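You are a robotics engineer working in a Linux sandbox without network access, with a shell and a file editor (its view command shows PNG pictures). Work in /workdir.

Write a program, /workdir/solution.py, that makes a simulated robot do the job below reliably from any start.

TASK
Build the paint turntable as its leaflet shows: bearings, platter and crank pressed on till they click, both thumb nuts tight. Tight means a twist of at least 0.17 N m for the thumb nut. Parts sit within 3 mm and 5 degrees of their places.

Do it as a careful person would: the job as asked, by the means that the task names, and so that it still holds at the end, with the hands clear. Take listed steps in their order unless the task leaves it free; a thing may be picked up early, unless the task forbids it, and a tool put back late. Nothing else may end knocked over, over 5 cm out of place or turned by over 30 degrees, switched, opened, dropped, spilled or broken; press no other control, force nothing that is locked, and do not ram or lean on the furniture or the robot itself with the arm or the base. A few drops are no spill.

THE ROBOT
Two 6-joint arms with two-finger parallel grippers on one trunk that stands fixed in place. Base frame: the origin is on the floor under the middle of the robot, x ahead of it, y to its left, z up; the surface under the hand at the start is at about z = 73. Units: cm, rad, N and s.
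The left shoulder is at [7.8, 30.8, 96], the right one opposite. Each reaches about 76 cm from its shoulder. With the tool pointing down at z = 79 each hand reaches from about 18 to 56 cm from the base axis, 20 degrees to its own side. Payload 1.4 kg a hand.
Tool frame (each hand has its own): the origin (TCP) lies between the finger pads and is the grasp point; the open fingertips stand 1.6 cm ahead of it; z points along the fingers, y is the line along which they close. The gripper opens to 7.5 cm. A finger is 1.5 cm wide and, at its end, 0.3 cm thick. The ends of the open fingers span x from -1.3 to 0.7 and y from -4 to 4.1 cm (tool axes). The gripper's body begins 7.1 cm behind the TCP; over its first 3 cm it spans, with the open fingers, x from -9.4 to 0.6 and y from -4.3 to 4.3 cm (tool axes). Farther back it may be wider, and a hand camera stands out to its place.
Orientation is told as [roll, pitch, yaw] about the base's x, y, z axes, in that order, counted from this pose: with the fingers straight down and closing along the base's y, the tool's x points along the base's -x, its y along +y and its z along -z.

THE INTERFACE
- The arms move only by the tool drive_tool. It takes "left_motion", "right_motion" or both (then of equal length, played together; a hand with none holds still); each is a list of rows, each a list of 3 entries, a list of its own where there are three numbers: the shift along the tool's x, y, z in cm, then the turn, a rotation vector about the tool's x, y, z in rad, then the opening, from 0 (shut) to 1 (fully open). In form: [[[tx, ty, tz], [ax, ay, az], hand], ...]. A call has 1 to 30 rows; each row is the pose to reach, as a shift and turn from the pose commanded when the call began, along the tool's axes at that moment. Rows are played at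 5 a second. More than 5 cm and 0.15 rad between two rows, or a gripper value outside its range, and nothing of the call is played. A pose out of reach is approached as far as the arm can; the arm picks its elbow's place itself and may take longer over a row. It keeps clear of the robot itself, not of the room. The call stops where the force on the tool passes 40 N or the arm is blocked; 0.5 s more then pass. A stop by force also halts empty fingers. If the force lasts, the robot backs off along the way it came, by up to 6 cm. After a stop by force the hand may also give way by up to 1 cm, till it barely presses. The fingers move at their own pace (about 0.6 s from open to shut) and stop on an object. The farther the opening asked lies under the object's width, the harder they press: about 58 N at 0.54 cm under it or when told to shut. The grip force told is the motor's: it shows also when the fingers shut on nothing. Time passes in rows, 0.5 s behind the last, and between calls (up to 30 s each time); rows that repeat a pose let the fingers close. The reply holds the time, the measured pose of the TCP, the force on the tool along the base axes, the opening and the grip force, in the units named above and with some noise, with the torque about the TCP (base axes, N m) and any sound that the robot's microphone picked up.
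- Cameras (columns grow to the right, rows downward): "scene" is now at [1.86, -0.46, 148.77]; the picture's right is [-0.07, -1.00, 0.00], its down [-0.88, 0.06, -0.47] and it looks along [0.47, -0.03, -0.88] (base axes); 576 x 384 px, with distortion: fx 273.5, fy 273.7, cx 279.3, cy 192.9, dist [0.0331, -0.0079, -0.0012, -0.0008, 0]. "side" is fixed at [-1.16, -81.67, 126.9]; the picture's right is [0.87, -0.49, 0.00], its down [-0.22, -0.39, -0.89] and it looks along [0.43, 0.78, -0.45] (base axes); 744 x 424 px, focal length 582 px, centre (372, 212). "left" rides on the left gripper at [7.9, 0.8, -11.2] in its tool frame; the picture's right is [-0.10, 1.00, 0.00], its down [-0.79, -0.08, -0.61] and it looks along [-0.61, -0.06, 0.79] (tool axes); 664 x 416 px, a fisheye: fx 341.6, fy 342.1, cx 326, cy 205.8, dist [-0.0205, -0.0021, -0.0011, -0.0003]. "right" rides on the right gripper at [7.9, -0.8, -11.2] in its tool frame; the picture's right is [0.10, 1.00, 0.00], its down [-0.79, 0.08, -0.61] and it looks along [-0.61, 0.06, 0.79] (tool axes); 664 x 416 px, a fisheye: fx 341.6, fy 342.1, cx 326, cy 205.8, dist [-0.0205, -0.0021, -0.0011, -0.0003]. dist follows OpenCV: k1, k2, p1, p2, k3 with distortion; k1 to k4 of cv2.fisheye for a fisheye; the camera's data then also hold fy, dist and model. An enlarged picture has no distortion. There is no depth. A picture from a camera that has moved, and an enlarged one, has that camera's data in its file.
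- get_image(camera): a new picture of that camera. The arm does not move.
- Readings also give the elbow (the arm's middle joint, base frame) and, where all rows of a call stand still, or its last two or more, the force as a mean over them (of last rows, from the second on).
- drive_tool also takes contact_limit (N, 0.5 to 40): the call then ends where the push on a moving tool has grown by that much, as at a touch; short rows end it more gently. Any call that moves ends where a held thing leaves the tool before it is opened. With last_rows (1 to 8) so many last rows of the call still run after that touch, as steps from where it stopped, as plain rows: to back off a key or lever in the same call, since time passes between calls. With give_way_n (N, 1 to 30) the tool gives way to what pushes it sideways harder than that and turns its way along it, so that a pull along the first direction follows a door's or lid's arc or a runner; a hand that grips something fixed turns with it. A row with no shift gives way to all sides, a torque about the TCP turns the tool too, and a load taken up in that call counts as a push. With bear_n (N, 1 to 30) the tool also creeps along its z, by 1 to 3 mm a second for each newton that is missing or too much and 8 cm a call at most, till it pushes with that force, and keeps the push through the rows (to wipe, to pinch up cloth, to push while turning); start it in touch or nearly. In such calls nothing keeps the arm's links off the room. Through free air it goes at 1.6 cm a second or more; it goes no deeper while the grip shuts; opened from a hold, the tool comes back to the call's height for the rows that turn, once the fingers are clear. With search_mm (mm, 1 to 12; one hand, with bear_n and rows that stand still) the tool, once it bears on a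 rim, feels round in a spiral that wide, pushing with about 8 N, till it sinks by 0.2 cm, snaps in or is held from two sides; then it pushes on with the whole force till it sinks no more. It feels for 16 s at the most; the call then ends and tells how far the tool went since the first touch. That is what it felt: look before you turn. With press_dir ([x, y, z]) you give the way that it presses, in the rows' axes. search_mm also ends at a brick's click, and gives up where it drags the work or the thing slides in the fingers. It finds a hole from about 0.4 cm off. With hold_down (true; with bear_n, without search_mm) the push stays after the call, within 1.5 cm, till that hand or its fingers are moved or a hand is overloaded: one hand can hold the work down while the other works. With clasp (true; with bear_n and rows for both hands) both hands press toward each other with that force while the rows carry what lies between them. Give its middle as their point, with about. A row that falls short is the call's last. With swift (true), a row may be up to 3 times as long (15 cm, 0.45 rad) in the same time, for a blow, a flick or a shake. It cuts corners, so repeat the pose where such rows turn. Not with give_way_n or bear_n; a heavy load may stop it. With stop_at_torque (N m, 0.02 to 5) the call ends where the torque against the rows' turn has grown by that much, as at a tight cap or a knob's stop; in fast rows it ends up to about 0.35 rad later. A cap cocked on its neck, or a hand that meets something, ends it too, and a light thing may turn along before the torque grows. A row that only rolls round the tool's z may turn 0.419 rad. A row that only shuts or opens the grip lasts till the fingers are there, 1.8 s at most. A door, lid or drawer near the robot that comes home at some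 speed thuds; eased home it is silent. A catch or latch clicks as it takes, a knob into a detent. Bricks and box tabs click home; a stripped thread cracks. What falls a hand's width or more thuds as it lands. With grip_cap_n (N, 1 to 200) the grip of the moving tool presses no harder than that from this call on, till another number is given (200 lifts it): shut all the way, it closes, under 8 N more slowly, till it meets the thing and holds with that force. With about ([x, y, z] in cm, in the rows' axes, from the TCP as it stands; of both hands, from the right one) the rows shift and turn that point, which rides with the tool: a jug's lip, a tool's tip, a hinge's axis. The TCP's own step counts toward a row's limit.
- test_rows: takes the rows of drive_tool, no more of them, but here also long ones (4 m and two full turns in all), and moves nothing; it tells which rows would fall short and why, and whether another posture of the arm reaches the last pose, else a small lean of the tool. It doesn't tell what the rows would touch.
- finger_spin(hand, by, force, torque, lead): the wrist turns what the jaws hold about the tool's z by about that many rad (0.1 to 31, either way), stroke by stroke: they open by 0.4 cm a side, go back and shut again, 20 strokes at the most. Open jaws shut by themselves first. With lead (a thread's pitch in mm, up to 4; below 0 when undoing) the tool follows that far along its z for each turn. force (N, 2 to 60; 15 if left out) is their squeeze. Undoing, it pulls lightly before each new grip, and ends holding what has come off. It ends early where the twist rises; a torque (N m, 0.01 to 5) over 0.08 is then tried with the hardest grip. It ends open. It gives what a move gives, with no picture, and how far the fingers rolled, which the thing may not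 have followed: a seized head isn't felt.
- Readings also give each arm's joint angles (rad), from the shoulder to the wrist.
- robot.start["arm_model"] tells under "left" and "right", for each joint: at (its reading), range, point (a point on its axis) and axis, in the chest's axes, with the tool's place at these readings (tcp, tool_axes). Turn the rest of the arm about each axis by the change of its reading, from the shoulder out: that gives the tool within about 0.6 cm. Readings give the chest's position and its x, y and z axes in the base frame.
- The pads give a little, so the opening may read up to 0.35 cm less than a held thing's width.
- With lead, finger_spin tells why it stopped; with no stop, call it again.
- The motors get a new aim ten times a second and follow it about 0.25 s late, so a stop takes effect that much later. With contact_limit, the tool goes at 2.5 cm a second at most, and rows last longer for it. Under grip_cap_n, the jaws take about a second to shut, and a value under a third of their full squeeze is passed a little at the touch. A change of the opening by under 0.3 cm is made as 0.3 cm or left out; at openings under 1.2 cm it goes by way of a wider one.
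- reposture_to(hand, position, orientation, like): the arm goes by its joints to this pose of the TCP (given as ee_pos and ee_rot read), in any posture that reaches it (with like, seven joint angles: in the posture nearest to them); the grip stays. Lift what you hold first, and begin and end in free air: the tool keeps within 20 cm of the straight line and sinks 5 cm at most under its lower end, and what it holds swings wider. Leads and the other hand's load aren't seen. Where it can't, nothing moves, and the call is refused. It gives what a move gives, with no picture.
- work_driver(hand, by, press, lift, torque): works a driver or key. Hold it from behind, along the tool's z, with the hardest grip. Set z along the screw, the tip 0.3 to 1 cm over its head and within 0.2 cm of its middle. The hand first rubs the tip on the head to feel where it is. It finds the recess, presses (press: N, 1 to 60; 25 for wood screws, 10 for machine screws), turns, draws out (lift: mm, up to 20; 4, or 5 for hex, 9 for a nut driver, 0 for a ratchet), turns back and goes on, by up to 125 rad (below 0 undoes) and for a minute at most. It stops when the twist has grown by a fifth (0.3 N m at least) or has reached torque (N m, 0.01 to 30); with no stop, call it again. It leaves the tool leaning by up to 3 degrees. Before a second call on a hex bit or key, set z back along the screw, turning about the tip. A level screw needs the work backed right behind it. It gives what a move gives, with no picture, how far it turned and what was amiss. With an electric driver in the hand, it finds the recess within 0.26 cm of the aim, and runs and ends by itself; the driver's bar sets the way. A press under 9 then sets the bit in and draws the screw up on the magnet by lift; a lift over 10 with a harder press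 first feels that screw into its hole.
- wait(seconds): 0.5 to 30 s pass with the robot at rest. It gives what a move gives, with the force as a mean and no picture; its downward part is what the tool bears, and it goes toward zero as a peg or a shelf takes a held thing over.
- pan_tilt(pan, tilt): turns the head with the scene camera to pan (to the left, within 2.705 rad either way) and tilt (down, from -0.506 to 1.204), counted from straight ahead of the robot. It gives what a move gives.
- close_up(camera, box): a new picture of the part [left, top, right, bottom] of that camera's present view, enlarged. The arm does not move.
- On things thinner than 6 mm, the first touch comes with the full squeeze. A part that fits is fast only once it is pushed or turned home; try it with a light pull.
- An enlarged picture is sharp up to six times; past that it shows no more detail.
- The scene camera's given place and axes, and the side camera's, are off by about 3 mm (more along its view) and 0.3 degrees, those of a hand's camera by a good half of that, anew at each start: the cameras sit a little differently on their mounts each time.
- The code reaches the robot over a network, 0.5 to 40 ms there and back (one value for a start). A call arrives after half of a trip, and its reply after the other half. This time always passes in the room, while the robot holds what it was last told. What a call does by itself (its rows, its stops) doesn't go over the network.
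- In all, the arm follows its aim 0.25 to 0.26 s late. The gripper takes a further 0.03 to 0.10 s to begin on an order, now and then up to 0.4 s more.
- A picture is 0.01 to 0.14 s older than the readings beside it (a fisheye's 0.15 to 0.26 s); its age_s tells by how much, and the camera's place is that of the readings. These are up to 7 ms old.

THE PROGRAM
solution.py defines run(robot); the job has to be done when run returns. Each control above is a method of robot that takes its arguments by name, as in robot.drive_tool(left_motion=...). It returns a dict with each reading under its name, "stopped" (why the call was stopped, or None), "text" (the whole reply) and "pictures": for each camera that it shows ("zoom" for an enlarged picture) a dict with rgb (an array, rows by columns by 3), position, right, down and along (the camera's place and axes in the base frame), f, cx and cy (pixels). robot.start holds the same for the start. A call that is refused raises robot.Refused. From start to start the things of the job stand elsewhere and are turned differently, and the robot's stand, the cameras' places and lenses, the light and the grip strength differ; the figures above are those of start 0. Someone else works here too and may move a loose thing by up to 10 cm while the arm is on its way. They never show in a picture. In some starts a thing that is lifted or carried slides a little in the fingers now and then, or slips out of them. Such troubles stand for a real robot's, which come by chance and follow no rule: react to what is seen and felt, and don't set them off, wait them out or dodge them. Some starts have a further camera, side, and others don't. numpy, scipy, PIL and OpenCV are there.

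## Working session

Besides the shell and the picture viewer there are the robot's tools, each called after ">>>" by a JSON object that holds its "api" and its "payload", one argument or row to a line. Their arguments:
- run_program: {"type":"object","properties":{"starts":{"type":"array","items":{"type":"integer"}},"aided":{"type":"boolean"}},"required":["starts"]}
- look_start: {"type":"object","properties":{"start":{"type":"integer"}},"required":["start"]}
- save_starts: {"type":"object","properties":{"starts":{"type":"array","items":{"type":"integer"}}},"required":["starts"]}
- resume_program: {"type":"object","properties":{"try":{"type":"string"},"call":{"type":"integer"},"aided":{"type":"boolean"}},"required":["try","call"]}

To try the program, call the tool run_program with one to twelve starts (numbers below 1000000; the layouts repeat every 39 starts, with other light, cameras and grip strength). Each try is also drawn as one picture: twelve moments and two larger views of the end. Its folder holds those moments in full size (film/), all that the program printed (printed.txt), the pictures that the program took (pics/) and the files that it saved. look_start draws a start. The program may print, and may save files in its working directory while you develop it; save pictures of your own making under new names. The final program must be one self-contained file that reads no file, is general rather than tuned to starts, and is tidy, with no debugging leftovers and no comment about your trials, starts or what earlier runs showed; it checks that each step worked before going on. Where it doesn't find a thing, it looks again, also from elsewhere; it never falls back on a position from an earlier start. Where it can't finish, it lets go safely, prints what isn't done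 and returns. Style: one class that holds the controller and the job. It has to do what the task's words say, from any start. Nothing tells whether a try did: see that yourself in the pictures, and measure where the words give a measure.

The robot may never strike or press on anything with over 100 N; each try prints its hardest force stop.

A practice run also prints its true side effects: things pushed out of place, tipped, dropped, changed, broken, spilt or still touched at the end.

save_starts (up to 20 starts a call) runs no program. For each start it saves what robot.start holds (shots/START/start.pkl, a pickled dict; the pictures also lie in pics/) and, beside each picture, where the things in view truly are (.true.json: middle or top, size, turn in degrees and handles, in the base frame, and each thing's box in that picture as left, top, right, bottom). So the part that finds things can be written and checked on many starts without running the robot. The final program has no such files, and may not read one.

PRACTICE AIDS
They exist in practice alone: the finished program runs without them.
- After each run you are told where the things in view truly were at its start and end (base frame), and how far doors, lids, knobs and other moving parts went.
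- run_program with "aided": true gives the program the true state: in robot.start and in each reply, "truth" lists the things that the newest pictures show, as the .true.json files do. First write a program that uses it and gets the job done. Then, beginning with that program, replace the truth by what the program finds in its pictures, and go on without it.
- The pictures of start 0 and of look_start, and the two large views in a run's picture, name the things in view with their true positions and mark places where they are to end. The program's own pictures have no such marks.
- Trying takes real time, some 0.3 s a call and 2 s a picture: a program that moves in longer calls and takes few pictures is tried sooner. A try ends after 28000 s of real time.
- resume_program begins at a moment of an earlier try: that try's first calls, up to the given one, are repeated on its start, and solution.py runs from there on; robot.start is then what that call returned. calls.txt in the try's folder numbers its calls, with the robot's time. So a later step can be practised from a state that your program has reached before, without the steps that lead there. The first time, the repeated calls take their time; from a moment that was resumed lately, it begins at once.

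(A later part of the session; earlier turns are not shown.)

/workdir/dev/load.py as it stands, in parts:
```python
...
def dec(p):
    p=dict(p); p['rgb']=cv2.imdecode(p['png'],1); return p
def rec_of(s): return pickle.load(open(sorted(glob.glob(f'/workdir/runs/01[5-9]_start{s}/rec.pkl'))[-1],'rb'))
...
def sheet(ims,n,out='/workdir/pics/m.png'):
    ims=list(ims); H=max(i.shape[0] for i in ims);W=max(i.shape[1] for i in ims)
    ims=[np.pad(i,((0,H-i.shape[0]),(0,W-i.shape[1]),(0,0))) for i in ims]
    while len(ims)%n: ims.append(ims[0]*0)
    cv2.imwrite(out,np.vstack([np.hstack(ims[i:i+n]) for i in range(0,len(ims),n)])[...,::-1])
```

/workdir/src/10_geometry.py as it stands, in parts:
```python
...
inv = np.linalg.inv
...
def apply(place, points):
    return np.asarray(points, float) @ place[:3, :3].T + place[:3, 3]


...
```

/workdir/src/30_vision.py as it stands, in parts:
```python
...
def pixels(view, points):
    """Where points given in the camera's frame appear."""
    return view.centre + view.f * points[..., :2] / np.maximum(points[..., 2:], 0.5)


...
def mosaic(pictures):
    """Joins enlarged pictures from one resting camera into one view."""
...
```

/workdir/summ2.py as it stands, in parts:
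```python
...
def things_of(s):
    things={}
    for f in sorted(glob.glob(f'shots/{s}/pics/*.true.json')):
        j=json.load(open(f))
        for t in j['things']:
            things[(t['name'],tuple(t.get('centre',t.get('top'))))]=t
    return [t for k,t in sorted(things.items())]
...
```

View /workdir/pics/m.png

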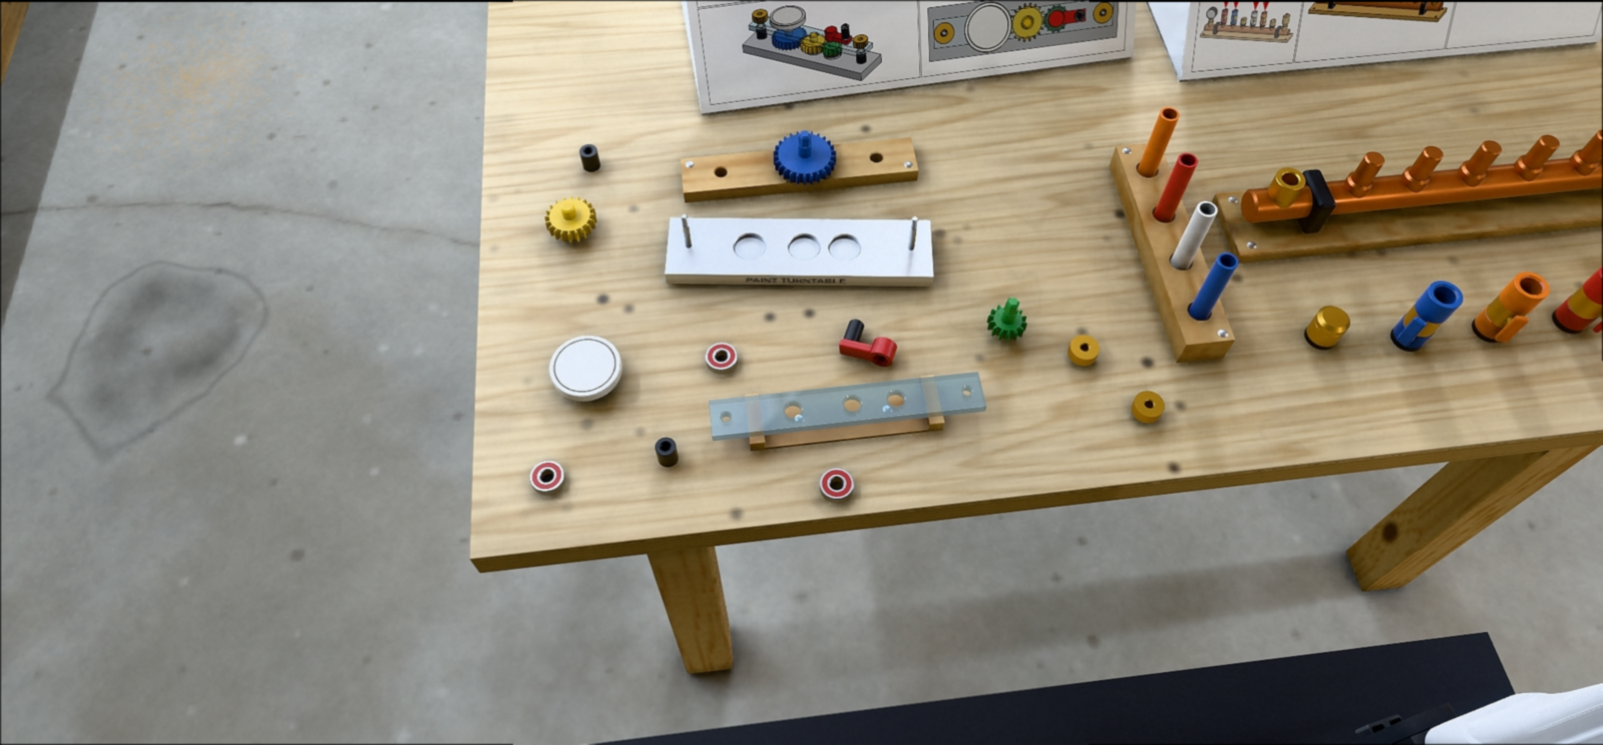

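View /workdir/pics/m2.png

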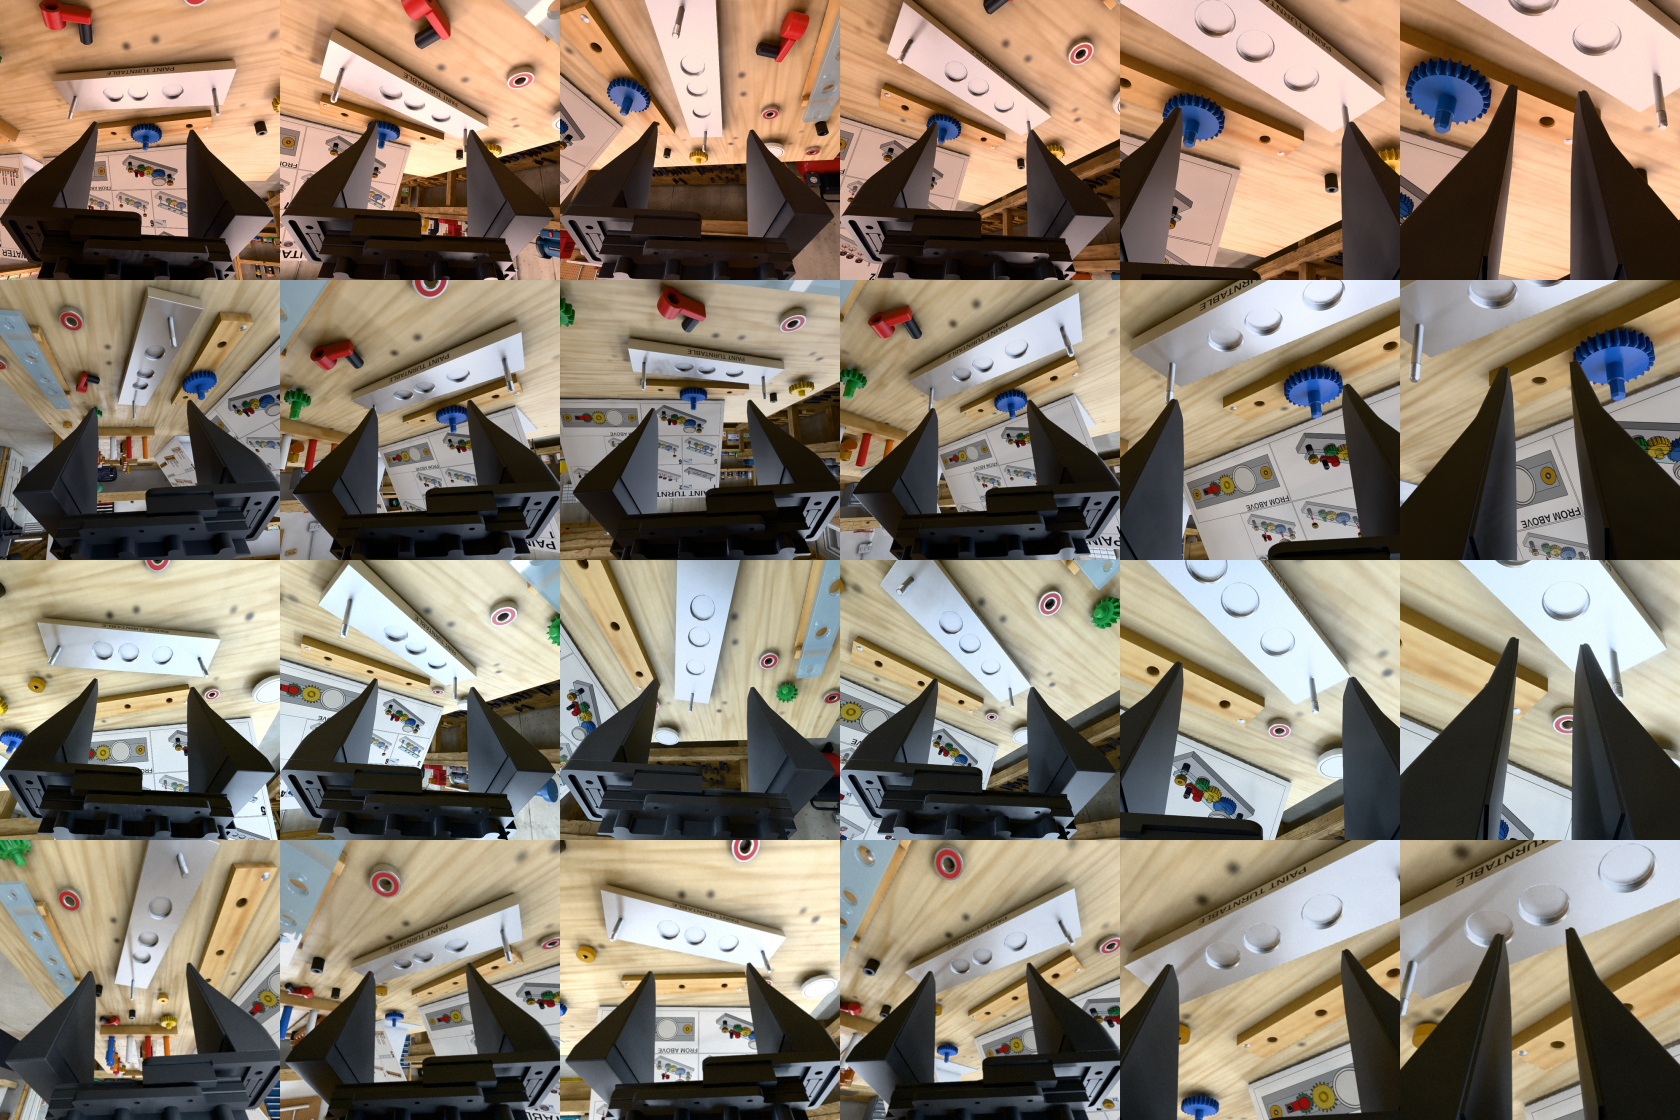

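>>> {"api": "run_program", "payload": {
  "starts": [0,2,3,4,5,6,7,8,9,10,11,12],
  "aided": true
}}

```text
start 0: the program ran to its end; ended at 50 s after 42 calls; force stops 0; side effects: none; picture: runs/016_start0/film.png
truly, at the start (base frame, cm): turntable base middle [36.1, -17.4, 75.8], turned -84.0 degrees; blue gear middle [52.0, -14.0, 76.0], turned -90.0 degrees; yellow gear middle [56.5, -7.1, 74.6], turned -90.0 degrees; green gear middle [34.0, 0.7, 75.6], turned -62.0 degrees; spacer sleeve middle [48.1, 0.5, 74.0], turned 150.0 degrees; spacer sleeve middle [22.4, -0.8, 74.0], turned -1.0 degrees; clear cover middle [27.0, -14.3, 74.6], turned -90.0 degrees; ball bearing middle [43.8, -16.2, 73.4], turned 126.0 degrees; ball bearing middle [55.0, 1.2, 73.4], turned -111.0 degrees; ball bearing middle [34.6, 0.5, 73.4], turned -21.0 degrees; thumb nut middle [44.1, -36.2, 73.7], turned -132.0 degrees; thumb nut middle [54.0, -27.1, 73.7], turned 63.0 degrees; white platter middle [44.6, 8.0, 74.0], turned -165.0 degrees; red crank middle [40.9, 0.3, 73.9], turned 71.0 degrees; blue pipe middle [31.5, -43.5, 78.1], turned 90.0 degrees; white pipe middle [36.5, -43.5, 78.1], turned 90.0 degrees
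truly, at the end (base frame, cm): turntable base middle [36.1, -17.4, 75.8], turned -84.0 degrees; blue gear middle [52.0, -14.0, 76.0], turned -90.0 degrees; yellow gear middle [56.5, -7.1, 74.6], turned -90.0 degrees; green gear middle [34.0, 0.7, 75.6], turned -62.0 degrees; spacer sleeve middle [48.1, 0.5, 74.0], turned 150.0 degrees; spacer sleeve middle [22.4, -0.8, 74.0], turned -1.0 degrees; clear cover middle [27.0, -14.3, 74.6], turned -90.0 degrees; ball bearing middle [43.8, -16.2, 73.4], turned 126.0 degrees; ball bearing middle [55.0, 1.2, 73.4], turned -111.0 degrees; ball bearing middle [34.6, 0.5, 73.4], turned -21.0 degrees; thumb nut middle [44.1, -36.2, 73.7], turned -132.0 degrees; thumb nut middle [54.0, -27.1, 73.7], turned 63.0 degrees; white platter middle [44.6, 8.0, 74.0], turned -165.0 degrees; red crank middle [40.9, 0.3, 73.9], turned 71.0 degrees; blue valve middle [28.2, -60.6, 76.2], turned -145.0 degrees; stop cap middle [29.5, -54.0, 74.5], turned 90.0 degrees

start 2: the program ran to its end; ended at 51 s after 42 calls; force stops 0; side effects: none; picture: runs/016_start2/film.png
truly, at the start (base frame, cm): turntable base middle [50.3, -0.2, 75.8], turned -115.0 degrees; blue gear middle [62.0, -4.0, 76.0], turned -90.0 degrees; yellow gear middle [62.0, 3.5, 75.3], turned -70.0 degrees; green gear middle [41.7, 16.9, 75.3], turned -82.0 degrees; spacer sleeve middle [37.4, 10.6, 74.0], turned -32.0 degrees; spacer sleeve middle [51.4, -23.5, 74.0], turned -152.0 degrees; clear cover middle [37.0, -4.2, 74.6], turned -90.0 degrees; ball bearing middle [53.8, 17.7, 73.4], turned 63.0 degrees; ball bearing middle [32.0, -1.7, 73.4], turned -35.0 degrees; ball bearing middle [32.5, 12.6, 73.4], turned -131.0 degrees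; thumb nut middle [32.2, -15.8, 73.7], turned -161.0 degrees; thumb nut middle [49.0, -16.8, 73.7], turned 152.0 degrees; white platter middle [67.6, 15.0, 74.0], turned 96.0 degrees; red crank middle [38.0, -20.1, 73.9], turned 92.0 degrees; blue valve middle [38.2, -50.6, 76.2], turned -145.0 degrees; stop cap middle [39.5, -44.0, 74.5], turned 90.0 degrees
truly, at the end (base frame, cm): turntable base middle [50.3, -0.2, 75.8], turned -115.0 degrees; blue gear middle [62.0, -4.0, 76.0], turned -90.0 degrees; yellow gear middle [62.0, 3.5, 75.3], turned -70.0 degrees; green gear middle [41.7, 16.9, 75.3], turned -82.0 degrees; spacer sleeve middle [37.4, 10.6, 74.0], turned -32.0 degrees; spacer sleeve middle [51.4, -23.5, 74.0], turned -152.0 degrees; clear cover middle [37.0, -4.2, 74.6], turned -90.0 degrees; ball bearing middle [53.8, 17.7, 73.4], turned 63.0 degrees; ball bearing middle [32.0, -1.7, 73.4], turned -35.0 degrees; ball bearing middle [32.5, 12.6, 73.4], turned -131.0 degrees; thumb nut middle [32.2, -15.8, 73.7], turned -161.0 degrees; thumb nut middle [49.0, -16.8, 73.7], turned 152.0 degrees; white platter middle [67.6, 15.0, 74.0], turned 96.0 degrees; red crank middle [38.0, -20.1, 73.9], turned 92.0 degrees; orange valve middle [38.1, -57.8, 76.2], turned -110.0 degrees; blue valve middle [38.2, -50.6, 76.2], turned -145.0 degrees

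start 3: the program ran to its end; ended at 50 s after 42 calls; force stops 0; side effects: none; picture: runs/016_start3/film.png
truly, at the start (base frame, cm): turntable base middle [46.4, -12.9, 75.8], turned -88.0 degrees; blue gear middle [58.2, -7.2, 75.5], turned -128.0 degrees; yellow gear middle [29.2, -22.1, 74.7], turned -61.0 degrees; green gear middle [57.2, 1.9, 75.3], turned -126.0 degrees; spacer sleeve middle [68.3, 11.4, 74.0], turned -156.0 degrees; spacer sleeve middle [59.7, 9.2, 74.0], turned -19.0 degrees; clear cover middle [37.0, -14.3, 74.6], turned -90.0 degrees; ball bearing middle [65.0, 2.5, 73.4], turned -13.0 degrees; ball bearing middle [56.4, -7.1, 73.4], turned -139.0 degrees; ball bearing middle [33.0, -0.5, 73.4], turned 152.0 degrees; thumb nut middle [47.5, -34.8, 73.7], turned -41.0 degrees; thumb nut middle [56.0, -15.4, 73.7], turned 114.0 degrees; white platter middle [42.3, 5.8, 74.0], turned -116.0 degrees; red crank middle [57.2, -28.9, 73.9], turned -57.0 degrees; blue pipe middle [41.5, -43.5, 78.1], turned 90.0 degrees; white pipe middle [46.5, -43.5, 78.1], turned 90.0 degrees
truly, at the end (base frame, cm): turntable base middle [46.4, -12.9, 75.8], turned -88.0 degrees; blue gear middle [58.2, -7.2, 75.5], turned -128.0 degrees; yellow gear middle [29.2, -22.1, 74.7], turned -61.0 degrees; green gear middle [57.2, 1.9, 75.3], turned -126.0 degrees; spacer sleeve middle [68.3, 11.4, 74.0], turned -156.0 degrees; spacer sleeve middle [59.7, 9.2, 74.0], turned -19.0 degrees; clear cover middle [37.0, -14.3, 74.6], turned -90.0 degrees; ball bearing middle [65.0, 2.5, 73.4], turned -13.0 degrees; ball bearing middle [56.4, -7.1, 73.4], turned -139.0 degrees; ball bearing middle [33.0, -0.5, 73.4], turned 152.0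 degrees; thumb nut middle [47.5, -34.8, 73.7], turned -41.0 degrees; thumb nut middle [56.0, -15.4, 73.7], turned 114.0 degrees; white platter middle [42.3, 5.8, 74.0], turned -116.0 degrees; red crank middle [57.2, -28.9, 73.9], turned -57.0 degrees; blue valve middle [38.2, -60.6, 76.2], turned -145.0 degrees; stop cap middle [39.5, -54.0, 74.5], turned 90.0 degrees

start 4: the program ran to its end; ended at 52 s after 42 calls; force stops 0; side effects: none; picture: runs/016_start4/film.png
truly, at the start (base frame, cm): turntable base middle [50.6, -8.6, 75.8], turned -87.0 degrees; blue gear middle [58.4, -6.6, 75.3], turned 89.0 degrees; yellow gear middle [40.4, 6.1, 74.7], turned 84.0 degrees; green gear middle [45.0, 12.2, 76.1], turned -119.0 degrees; spacer sleeve middle [42.5, -3.7, 74.0], turned 60.0 degrees; spacer sleeve middle [31.7, -0.4, 74.0], turned 174.0 degrees; clear cover middle [37.1, -8.9, 74.6], turned -88.0 degrees; ball bearing middle [60.8, 5.9, 73.4], turned -120.0 degrees; ball bearing middle [33.6, 9.9, 73.4], turned 33.0 degrees; ball bearing middle [45.9, 12.6, 73.4], turned 96.0 degrees; thumb nut middle [57.6, -23.5, 73.7], turned -95.0 degrees; thumb nut middle [45.0, -30.7, 73.7], turned 68.0 degrees; white platter middle [58.5, 12.3, 74.0], turned 175.0 degrees; red crank middle [36.8, -27.3, 73.9], turned 158.0 degrees; blue pipe middle [41.5, -38.5, 78.1], turned 90.0 degrees; white pipe middle [46.5, -38.5, 78.1], turned 90.0 degrees
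truly, at the end (base frame, cm): turntable base middle [50.6, -8.6, 75.8], turned -87.0 degrees; blue gear middle [58.4, -6.6, 75.3], turned 89.0 degrees; yellow gear middle [40.4, 6.1, 74.7], turned 84.0 degrees; green gear middle [45.0, 12.2, 76.1], turned -119.0 degrees; spacer sleeve middle [42.5, -3.7, 74.0], turned 60.0 degrees; spacer sleeve middle [31.7, -0.4, 74.0], turned 174.0 degrees; clear cover middle [37.1, -8.9, 74.6], turned -88.0 degrees; ball bearing middle [60.8, 5.9, 73.4], turned -120.0 degrees; ball bearing middle [33.6, 9.9, 73.4], turned 33.0 degrees; ball bearing middle [45.9, 12.6, 73.4], turned 96.0 degrees; thumb nut middle [57.6, -23.5, 73.7], turned -95.0 degrees; thumb nut middle [45.0, -30.7, 73.7], turned 68.0 degrees; white platter middle [58.5, 12.3, 74.0], turned 175.0 degrees; red crank middle [36.8, -27.3, 73.9], turned 158.0 degrees; blue valve middle [38.2, -55.6, 76.2], turned -145.0 degrees; orange valve middle [38.0, -62.8, 76.2], turned -110.0 degrees

start 5: the program ran to its end; ended at 52 s after 42 calls; force stops 0; side effects: none; picture: runs/016_start5/film.png
truly, at the start (base frame, cm): turntable base middle [47.1, -19.6, 75.8], turned 101.0 degrees; blue gear middle [62.0, -14.0, 76.0], turned -90.0 degrees; yellow gear middle [46.8, 3.2, 74.7], turned 74.0 degrees; green gear middle [64.7, -38.2, 75.3], turned -122.0 degrees; spacer sleeve middle [37.0, -0.5, 74.0], turned 147.0 degrees; spacer sleeve middle [52.6, 12.5, 74.0], turned -168.0 degrees; clear cover middle [37.0, -14.3, 74.6], turned -90.0 degrees; ball bearing middle [29.4, 5.0, 73.4], turned 124.0 degrees; ball bearing middle [58.1, -1.0, 73.4], turned -87.0 degrees; ball bearing middle [41.0, 5.5, 73.4], turned 174.0 degrees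; thumb nut middle [34.5, -36.9, 73.7], turned 75.0 degrees; thumb nut middle [48.0, -2.8, 73.7], turned -77.0 degrees; white platter middle [65.6, -5.9, 74.1], turned -64.0 degrees; red crank middle [55.4, -35.7, 73.9], turned -167.0 degrees; blue pipe middle [41.5, -43.5, 78.1], turned 90.0 degrees; white pipe middle [46.5, -43.5, 78.1], turned 90.0 degrees
truly, at the end (base frame, cm): turntable base middle [47.1, -19.6, 75.8], turned 101.0 degrees; blue gear middle [62.0, -14.0, 76.0], turned -90.0 degrees; yellow gear middle [46.8, 3.2, 74.7], turned 74.0 degrees; green gear middle [64.7, -38.2, 75.3], turned -122.0 degrees; spacer sleeve middle [37.0, -0.5, 74.0], turned 147.0 degrees; spacer sleeve middle [52.6, 12.5, 74.0], turned -168.0 degrees; clear cover middle [37.0, -14.3, 74.6], turned -90.0 degrees; ball bearing middle [29.4, 5.0, 73.4], turned 124.0 degrees; ball bearing middle [58.1, -1.0, 73.4], turned -87.0 degrees; ball bearing middle [41.0, 5.5, 73.4], turned 174.0 degrees; thumb nut middle [34.5, -36.9, 73.7], turned 75.0 degrees; thumb nut middle [48.0, -2.8, 73.7], turned -77.0 degrees; white platter middle [65.6, -5.9, 74.1], turned -64.0 degrees; red crank middle [55.4, -35.7, 73.9], turned -167.0 degrees; blue valve middle [38.2, -60.6, 76.2], turned -145.0 degrees; stop cap middle [39.5, -54.0, 74.5], turned 90.0 degrees

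start 6: the program ran to its end; ended at 49 s after 42 calls; force stops 0; side effects: none; picture: runs/016_start6/film.png
truly, at the start (base frame, cm): turntable base middle [35.7, -18.3, 75.8], turned -97.0 degrees; blue gear middle [46.6, -3.6, 75.3], turned 48.0 degrees; yellow gear middle [52.1, -36.2, 74.7], turned 58.0 degrees; green gear middle [44.2, -32.1, 75.3], turned 105.0 degrees; spacer sleeve middle [52.4, 8.8, 74.0], turned -70.0 degrees; spacer sleeve middle [47.0, 13.0, 74.0], turned 126.0 degrees; clear cover middle [27.0, -14.3, 74.6], turned -90.0 degrees; ball bearing middle [38.3, 1.0, 73.4], turned 5.0 degrees; ball bearing middle [25.0, 7.7, 73.4], turned 99.0 degrees; ball bearing middle [21.8, -17.2, 73.4], turned -7.0 degrees; thumb nut middle [28.3, -35.2, 73.7], turned -157.0 degrees; thumb nut middle [44.8, -18.9, 73.7], turned -129.0 degrees; white platter middle [32.3, 8.3, 74.0], turned 67.0 degrees; red crank middle [55.0, -28.8, 73.9], turned -115.0 degrees; blue pipe middle [31.5, -43.5, 78.1], turned 90.0 degrees; white pipe middle [36.5, -43.5, 78.1], turned 90.0 degrees
truly, at the end (base frame, cm): turntable base middle [35.7, -18.3, 75.8], turned -97.0 degrees; blue gear middle [46.6, -3.6, 75.3], turned 48.0 degrees; yellow gear middle [52.1, -36.2, 74.7], turned 58.0 degrees; green gear middle [44.2, -32.1, 75.3], turned 105.0 degrees; spacer sleeve middle [52.4, 8.8, 74.0], turned -70.0 degrees; spacer sleeve middle [47.0, 13.0, 74.0], turned 126.0 degrees; clear cover middle [27.0, -14.3, 74.6], turned -90.0 degrees; ball bearing middle [38.3, 1.0, 73.4], turned 5.0 degrees; ball bearing middle [25.0, 7.7, 73.4], turned 99.0 degrees; ball bearing middle [21.8, -17.2, 73.4], turned -7.0 degrees; thumb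 nut middle [28.3, -35.2, 73.7], turned -157.0 degrees; thumb nut middle [44.8, -18.9, 73.7], turned -129.0 degrees; white platter middle [32.3, 8.3, 74.0], turned 67.0 degrees; red crank middle [55.0, -28.8, 73.9], turned -115.0 degrees; blue valve middle [28.2, -60.6, 76.2], turned -145.0 degrees; stop cap middle [29.5, -54.0, 74.5], turned 90.0 degrees

start 7: the program ran to its end; ended at 52 s after 42 calls; force stops 0; side effects: none; picture: runs/016_start7/film.png
truly, at the start (base frame, cm): turntable base middle [38.5, -12.3, 75.8], turned -91.0 degrees; blue gear middle [47.1, -21.3, 75.3], turned 150.0 degrees; yellow gear middle [35.6, 9.8, 74.7], turned 8.0 degrees; green gear middle [30.5, -29.2, 75.3], turned -7.0 degrees; spacer sleeve middle [38.5, 2.4, 74.0], turned -60.0 degrees; spacer sleeve middle [27.1, 2.3, 74.0], turned 114.0 degrees; clear cover middle [27.0, -14.3, 74.6], turned -90.0 degrees; ball bearing middle [27.1, 7.8, 73.4], turned -138.0 degrees; ball bearing middle [31.4, -3.6, 73.4], turned 24.0 degrees; ball bearing middle [33.7, 3.6, 73.4], turned 40.0 degrees; thumb nut middle [21.5, -10.3, 73.7], turned 71.0 degrees; thumb nut middle [47.1, -31.0, 73.7], turned -54.0 degrees; white platter middle [48.8, 6.8, 74.0], turned 88.0 degrees; red crank middle [53.3, -30.8, 73.9], turned -67.0 degrees; blue pipe middle [31.5, -43.5, 78.1], turned 90.0 degrees; white pipe middle [36.5, -43.5, 78.1], turned 90.0 degrees
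truly, at the end (base frame, cm): turntable base middle [38.5, -12.3, 75.8], turned -91.0 degrees; blue gear middle [47.1, -21.3, 75.3], turned 150.0 degrees; yellow gear middle [35.6, 9.8, 74.7], turned 8.0 degrees; green gear middle [30.5, -29.2, 75.3], turned -7.0 degrees; spacer sleeve middle [38.5, 2.4, 74.0], turned -60.0 degrees; spacer sleeve middle [27.1, 2.3, 74.0], turned 114.0 degrees; clear cover middle [27.0, -14.3, 74.6], turned -90.0 degrees; ball bearing middle [27.1, 7.8, 73.4], turned -138.0 degrees; ball bearing middle [31.4, -3.6, 73.4], turned 24.0 degrees; ball bearing middle [33.7, 3.6, 73.4], turned 40.0 degrees; thumb nut middle [21.5, -10.3, 73.7], turned 71.0 degrees; thumb nut middle [47.1, -31.0, 73.7], turned -54.0 degrees; white platter middle [48.8, 6.8, 74.0], turned 88.0 degrees; red crank middle [53.3, -30.8, 73.9], turned -67.0 degrees; blue valve middle [28.2, -60.6, 76.2], turned -145.0 degrees; stop cap middle [29.5, -54.0, 74.5], turned 90.0 degrees

start 8: the program ran to its end; ended at 52 s after 42 calls; force stops 0; side effects: none; picture: runs/016_start8/film.png
truly, at the start (base frame, cm): turntable base middle [44.0, -19.1, 75.8], turned -91.0 degrees; blue gear middle [47.0, -42.7, 75.3], turned 73.0 degrees; yellow gear middle [52.6, -9.2, 74.7], turned 135.0 degrees; green gear middle [61.8, -16.8, 75.3], turned -121.0 degrees; spacer sleeve middle [64.0, -5.8, 74.0], turned -72.0 degrees; spacer sleeve middle [26.4, -26.0, 74.0], turned 36.0 degrees; clear cover middle [32.0, -19.3, 74.6], turned -90.0 degrees; ball bearing middle [38.2, -0.3, 73.4], turned -52.0 degrees; ball bearing middle [36.8, -18.2, 73.4], turned -13.0 degrees; ball bearing middle [32.3, -1.0, 73.4], turned -5.0 degrees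; thumb nut middle [33.8, -37.7, 73.7], turned -101.0 degrees; thumb nut middle [56.8, -38.2, 73.7], turned -13.0 degrees; white platter middle [50.3, -0.1, 74.0], turned -29.0 degrees; red crank middle [39.7, -34.7, 73.9], turned -58.0 degrees; blue pipe middle [36.5, -48.5, 78.1], turned 90.0 degrees; white pipe middle [41.5, -48.5, 78.1], turned 90.0 degrees
truly, at the end (base frame, cm): turntable base middle [44.0, -19.1, 75.8], turned -91.0 degrees; blue gear middle [47.0, -42.7, 75.3], turned 73.0 degrees; yellow gear middle [52.6, -9.2, 74.7], turned 135.0 degrees; green gear middle [61.8, -16.8, 75.3], turned -121.0 degrees; spacer sleeve middle [64.0, -5.8, 74.0], turned -72.0 degrees; spacer sleeve middle [26.4, -26.0, 74.0], turned 36.0 degrees; clear cover middle [32.0, -19.3, 74.6], turned -90.0 degrees; ball bearing middle [38.2, -0.3, 73.4], turned -52.0 degrees; ball bearing middle [36.8, -18.2, 73.4], turned -13.0 degrees; ball bearing middle [32.3, -1.0, 73.4], turned -5.0 degrees; thumb nut middle [33.8, -37.7, 73.7], turned -101.0 degrees; thumb nut middle [56.8, -38.2, 73.7], turned -13.0 degrees; white platter middle [50.3, -0.1, 74.0], turned -29.0 degrees; red crank middle [39.7, -34.7, 73.9], turned -58.0 degrees; blue valve middle [33.2, -65.6, 76.2], turned -145.0 degrees; stop cap middle [34.5, -59.0, 74.5], turned 90.0 degrees

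start 9: the program ran to its end; ended at 51 s after 42 calls; force stops 0; side effects: none; picture: runs/016_start9/film.png
truly, at the start (base frame, cm): turntable base middle [40.9, -15.3, 75.8], turned -81.0 degrees; blue gear middle [46.7, -33.6, 75.3], turned 145.0 degrees; yellow gear middle [59.8, -35.7, 74.7], turned 176.0 degrees; green gear middle [39.6, 1.7, 75.3], turned 16.0 degrees; spacer sleeve middle [26.4, -14.2, 74.0], turned -15.0 degrees; spacer sleeve middle [27.0, 7.5, 74.0], turned -20.0 degrees; clear cover middle [32.0, -14.3, 74.6], turned -90.0 degrees; ball bearing middle [35.6, 9.2, 73.4], turned 162.0 degrees; ball bearing middle [40.7, 7.2, 73.4], turned -79.0 degrees; ball bearing middle [32.4, 0.4, 73.4], turned -44.0 degrees; thumb nut middle [54.2, -33.0, 73.7], turned 64.0 degrees; thumb nut middle [53.5, -0.7, 73.7], turned 113.0 degrees; white platter middle [61.0, -0.4, 74.0], turned 114.0 degrees; red crank middle [30.3, -37.6, 73.9], turned 68.0 degrees; blue pipe middle [36.5, -43.5, 78.1], turned 90.0 degrees; white pipe middle [41.5, -43.5, 78.1], turned 90.0 degrees
truly, at the end (base frame, cm): turntable base middle [40.9, -15.3, 75.8], turned -81.0 degrees; blue gear middle [46.7, -33.6, 75.3], turned 145.0 degrees; yellow gear middle [59.8, -35.7, 74.7], turned 176.0 degrees; green gear middle [39.6, 1.7, 75.3], turned 16.0 degrees; spacer sleeve middle [26.4, -14.2, 74.0], turned -15.0 degrees; spacer sleeve middle [27.0, 7.5, 74.0], turned -20.0 degrees; clear cover middle [32.0, -14.3, 74.6], turned -90.0 degrees; ball bearing middle [35.6, 9.2, 73.4], turned 162.0 degrees; ball bearing middle [40.7, 7.2, 73.4], turned -79.0 degrees; ball bearing middle [32.4, 0.4, 73.4], turned -44.0 degrees; thumb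 nut middle [54.2, -33.0, 73.7], turned 64.0 degrees; thumb nut middle [53.5, -0.7, 73.7], turned 113.0 degrees; white platter middle [61.0, -0.4, 74.0], turned 114.0 degrees; red crank middle [30.3, -37.6, 73.9], turned 68.0 degrees; blue valve middle [33.2, -60.6, 76.2], turned -145.0 degrees; stop cap middle [34.5, -54.0, 74.5], turned 90.0 degrees

start 10: the program ran to its end; ended at 50 s after 42 calls; force stops 0; side effects: none; picture: runs/016_start10/film.png
truly, at the start (base frame, cm): turntable base middle [46.6, -27.0, 75.8], turned 104.0 degrees; blue gear middle [66.5, -29.0, 75.4], turned 3.0 degrees; yellow gear middle [58.3, -31.1, 74.7], turned -81.0 degrees; green gear middle [32.7, -35.2, 75.3], turned 119.0 degrees; spacer sleeve middle [44.1, -4.2, 74.0], turned -3.0 degrees; spacer sleeve middle [54.8, -4.8, 74.0], turned 156.0 degrees; clear cover middle [37.0, -19.3, 74.6], turned -90.0 degrees; ball bearing middle [38.4, -0.2, 73.4], turned -67.0 degrees; ball bearing middle [54.1, -10.4, 73.4], turned 24.0 degrees; ball bearing middle [33.7, -4.3, 73.4], turned -167.0 degrees; thumb nut middle [46.2, -8.4, 73.7], turned -151.0 degrees; thumb nut middle [36.4, -42.1, 73.7], turned 71.0 degrees; white platter middle [53.0, 4.1, 74.0], turned 95.0 degrees; red crank middle [66.4, -43.9, 73.9], turned 144.0 degrees; blue pipe middle [41.5, -48.5, 78.1], turned 90.0 degrees; white pipe middle [46.5, -48.5, 78.1], turned 90.0 degrees
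truly, at the end (base frame, cm): turntable base middle [46.6, -27.0, 75.8], turned 104.0 degrees; blue gear middle [66.5, -29.0, 75.4], turned 3.0 degrees; yellow gear middle [58.3, -31.1, 74.7], turned -81.0 degrees; green gear middle [32.7, -35.2, 75.3], turned 119.0 degrees; spacer sleeve middle [44.1, -4.2, 74.0], turned -3.0 degrees; spacer sleeve middle [54.8, -4.8, 74.0], turned 156.0 degrees; clear cover middle [37.0, -19.3, 74.6], turned -90.0 degrees; ball bearing middle [38.4, -0.2, 73.4], turned -67.0 degrees; ball bearing middle [54.1, -10.4, 73.4], turned 24.0 degrees; ball bearing middle [33.7, -4.3, 73.4], turned -167.0 degrees; thumb nut middle [46.2, -8.4, 73.7], turned -151.0 degrees; thumb nut middle [36.4, -42.1, 73.7], turned 71.0 degrees; white platter middle [53.0, 4.1, 74.0], turned 95.0 degrees; red crank middle [66.4, -43.9, 73.9], turned 144.0 degrees; blue valve middle [38.2, -65.6, 76.2], turned -145.0 degrees; stop cap middle [39.5, -59.0, 74.5], turned 90.0 degrees

start 11: the program ran to its end; ended at 50 s after 42 calls; force stops 0; side effects: none; picture: runs/016_start11/film.png
truly, at the start (base frame, cm): turntable base middle [37.8, -18.9, 75.8], turned -90.0 degrees; blue gear middle [52.0, -19.0, 76.0], turned -90.0 degrees; yellow gear middle [45.4, -4.7, 74.7], turned 174.0 degrees; green gear middle [43.0, -39.7, 75.3], turned 73.0 degrees; spacer sleeve middle [59.8, 3.0, 74.0], turned -106.0 degrees; spacer sleeve middle [47.9, 1.2, 74.0], turned 118.0 degrees; clear cover middle [27.0, -19.2, 74.6], turned -90.0 degrees; ball bearing middle [22.7, -10.3, 73.4], turned 159.0 degrees; ball bearing middle [45.9, -7.8, 73.4], turned 96.0 degrees; ball bearing middle [31.6, -18.1, 73.4], turned 172.0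 degrees; thumb nut middle [44.7, -31.5, 73.7], turned -77.0 degrees; thumb nut middle [45.9, -26.1, 73.7], turned 106.0 degrees; white platter middle [28.9, -2.7, 74.0], turned 102.0 degrees; red crank middle [53.7, -40.6, 73.9], turned -127.0 degrees; blue pipe middle [31.5, -48.5, 78.1], turned 90.0 degrees; white pipe middle [36.5, -48.5, 78.1], turned 90.0 degrees
truly, at the end (base frame, cm): turntable base middle [37.8, -18.9, 75.8], turned -90.0 degrees; blue gear middle [52.0, -19.0, 76.0], turned -90.0 degrees; yellow gear middle [45.4, -4.7, 74.7], turned 174.0 degrees; green gear middle [43.0, -39.7, 75.3], turned 73.0 degrees; spacer sleeve middle [59.8, 3.0, 74.0], turned -106.0 degrees; spacer sleeve middle [47.9, 1.2, 74.0], turned 118.0 degrees; clear cover middle [27.0, -19.2, 74.6], turned -90.0 degrees; ball bearing middle [22.7, -10.3, 73.4], turned 159.0 degrees; ball bearing middle [45.9, -7.8, 73.4], turned 96.0 degrees; ball bearing middle [31.6, -18.1, 73.4], turned 172.0 degrees; thumb nut middle [44.7, -31.5, 73.7], turned -77.0 degrees; thumb nut middle [45.9, -26.1, 73.7], turned 106.0 degrees; white platter middle [28.9, -2.7, 74.0], turned 102.0 degrees; red crank middle [53.7, -40.6, 73.9], turned -127.0 degrees; blue pipe middle [31.5, -48.5, 78.1], turned 90.0 degrees; blue valve middle [28.2, -65.6, 76.2], turned -145.0 degrees

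start 12: the program ran to its end; ended at 51 s after 42 calls; force stops 0; side effects: none; picture: runs/016_start12/film.png
truly, at the start (base frame, cm): turntable base middle [36.6, -10.3, 75.8], turned -84.0 degrees; blue gear middle [52.0, -9.0, 76.0], turned -90.0 degrees; yellow gear middle [47.4, -27.5, 74.7], turned -9.0 degrees; green gear middle [37.5, -27.9, 75.3], turned 158.0 degrees; spacer sleeve middle [51.9, 18.3, 74.0], turned 34.0 degrees; spacer sleeve middle [59.4, 4.9, 74.0], turned -28.0 degrees; clear cover middle [26.9, -8.5, 74.6], turned -89.0 degrees; ball bearing middle [33.9, 11.6, 73.4], turned 151.0 degrees; ball bearing middle [21.7, 7.3, 73.4], turned -113.0 degrees; ball bearing middle [21.2, -2.5, 73.4], turned -124.0 degrees; thumb nut middle [28.0, 10.8, 73.7], turned 15.0 degrees; thumb nut middle [43.5, -17.4, 73.7], turned 87.0 degrees; white platter middle [46.8, 10.8, 74.0], turned 134.0 degrees; red crank middle [46.1, 2.3, 73.9], turned -174.0 degrees; blue pipe middle [31.5, -38.5, 78.1], turned 90.0 degrees; white pipe middle [36.5, -38.5, 78.1], turned 90.0 degrees
truly, at the end (base frame, cm): turntable base middle [36.6, -10.3, 75.8], turned -84.0 degrees; blue gear middle [52.0, -9.0, 76.0], turned -90.0 degrees; yellow gear middle [47.4, -27.5, 74.7], turned -9.0 degrees; green gear middle [37.5, -27.9, 75.3], turned 158.0 degrees; spacer sleeve middle [51.9, 18.3, 74.0], turned 34.0 degrees; spacer sleeve middle [59.4, 4.9, 74.0], turned -28.0 degrees; clear cover middle [26.9, -8.5, 74.6], turned -89.0 degrees; ball bearing middle [33.9, 11.6, 73.4], turned 151.0 degrees; ball bearing middle [21.7, 7.3, 73.4], turned -113.0 degrees; ball bearing middle [21.2, -2.5, 73.4], turned -124.0 degrees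; thumb nut middle [28.0, 10.8, 73.7], turned 15.0 degrees; thumb nut middle [43.5, -17.4, 73.7], turned 87.0 degrees; white platter middle [46.8, 10.8, 74.0], turned 134.0 degrees; red crank middle [46.1, 2.3, 73.9], turned -174.0 degrees; blue valve middle [28.2, -55.6, 76.2], turned -145.0 degrees; orange valve middle [28.0, -62.8, 76.2], turned -110.0 degrees
```

```bash
cd /workdir; cat > dev/t4.py <<'E'
exec(open('/workdir/dev/load.py').read())
ims=[]
for s,p in((0,(34,.7,75)),(0,(56,-7,75)),(3,(58,-7,75)),(4,(45,12,75)),(5,(65,-6,74)),(21,(34,5,74)),(10,(66,-29,75)),(2,(62,3,75))):
    v=mosaic([dec(p) for p in rec_of(s)['tiles']]); u=pixels(v,apply(inv(v.camera),p)).astype(int)
    ims.append(cv2.resize(v.image[u[1]-70:u[1]+70,u[0]-70:u[0]+70].astype(np.uint8),(380,380),interpolation=cv2.INTER_CUBIC))
sheet(ims,4)
ims=[cv2.resize(mosaic([dec(p) for p in rec_of(s)['tiles']]).image.astype(np.uint8),None,fx=.45,fy=.45,interpolation=cv2.INTER_AREA) for s in(0,2,5,8,10,11,12,21)]
sheet(ims,2,'pics/m2.png')
for s in(0,3,4,5,21,10,2): print(s,[(t['name'],t['centre'],t['tilt']) for t in things_of(s) if t['tilt'] and 'gear' in t['name'] or 'platter' in t['name']and t['tilt']])
print([(t['name'],t['centre'],t['size']) for t in things_of(0) if 'leaf' in t['name'] or 'pipe' in t['name'] or 'rack' in t['name']])
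E
python dev/t4.py
```

```text
0 [('green gear', [34.0, 0.7, 75.6], 18), ('yellow gear', [56.5, -7.1, 74.6], 29)]
3 [('blue gear', [58.2, -7.2, 75.5], 8)]
4 [('blue gear', [58.4, -6.6, 75.3], 22)]
5 [('white platter', [65.6, -5.9, 74.1], 4)]
21 [('green gear', [34.1, 5.1, 74.3], 113)]
10 [('blue gear', [66.5, -29.0, 75.4], 10)]
2 []
[('blue pipe', [31.5, -43.5, 78.1], [1.6, 1.6, 9.0]), ('white pipe', [36.5, -43.5, 78.1], [1.6, 1.6, 9.0])]
```

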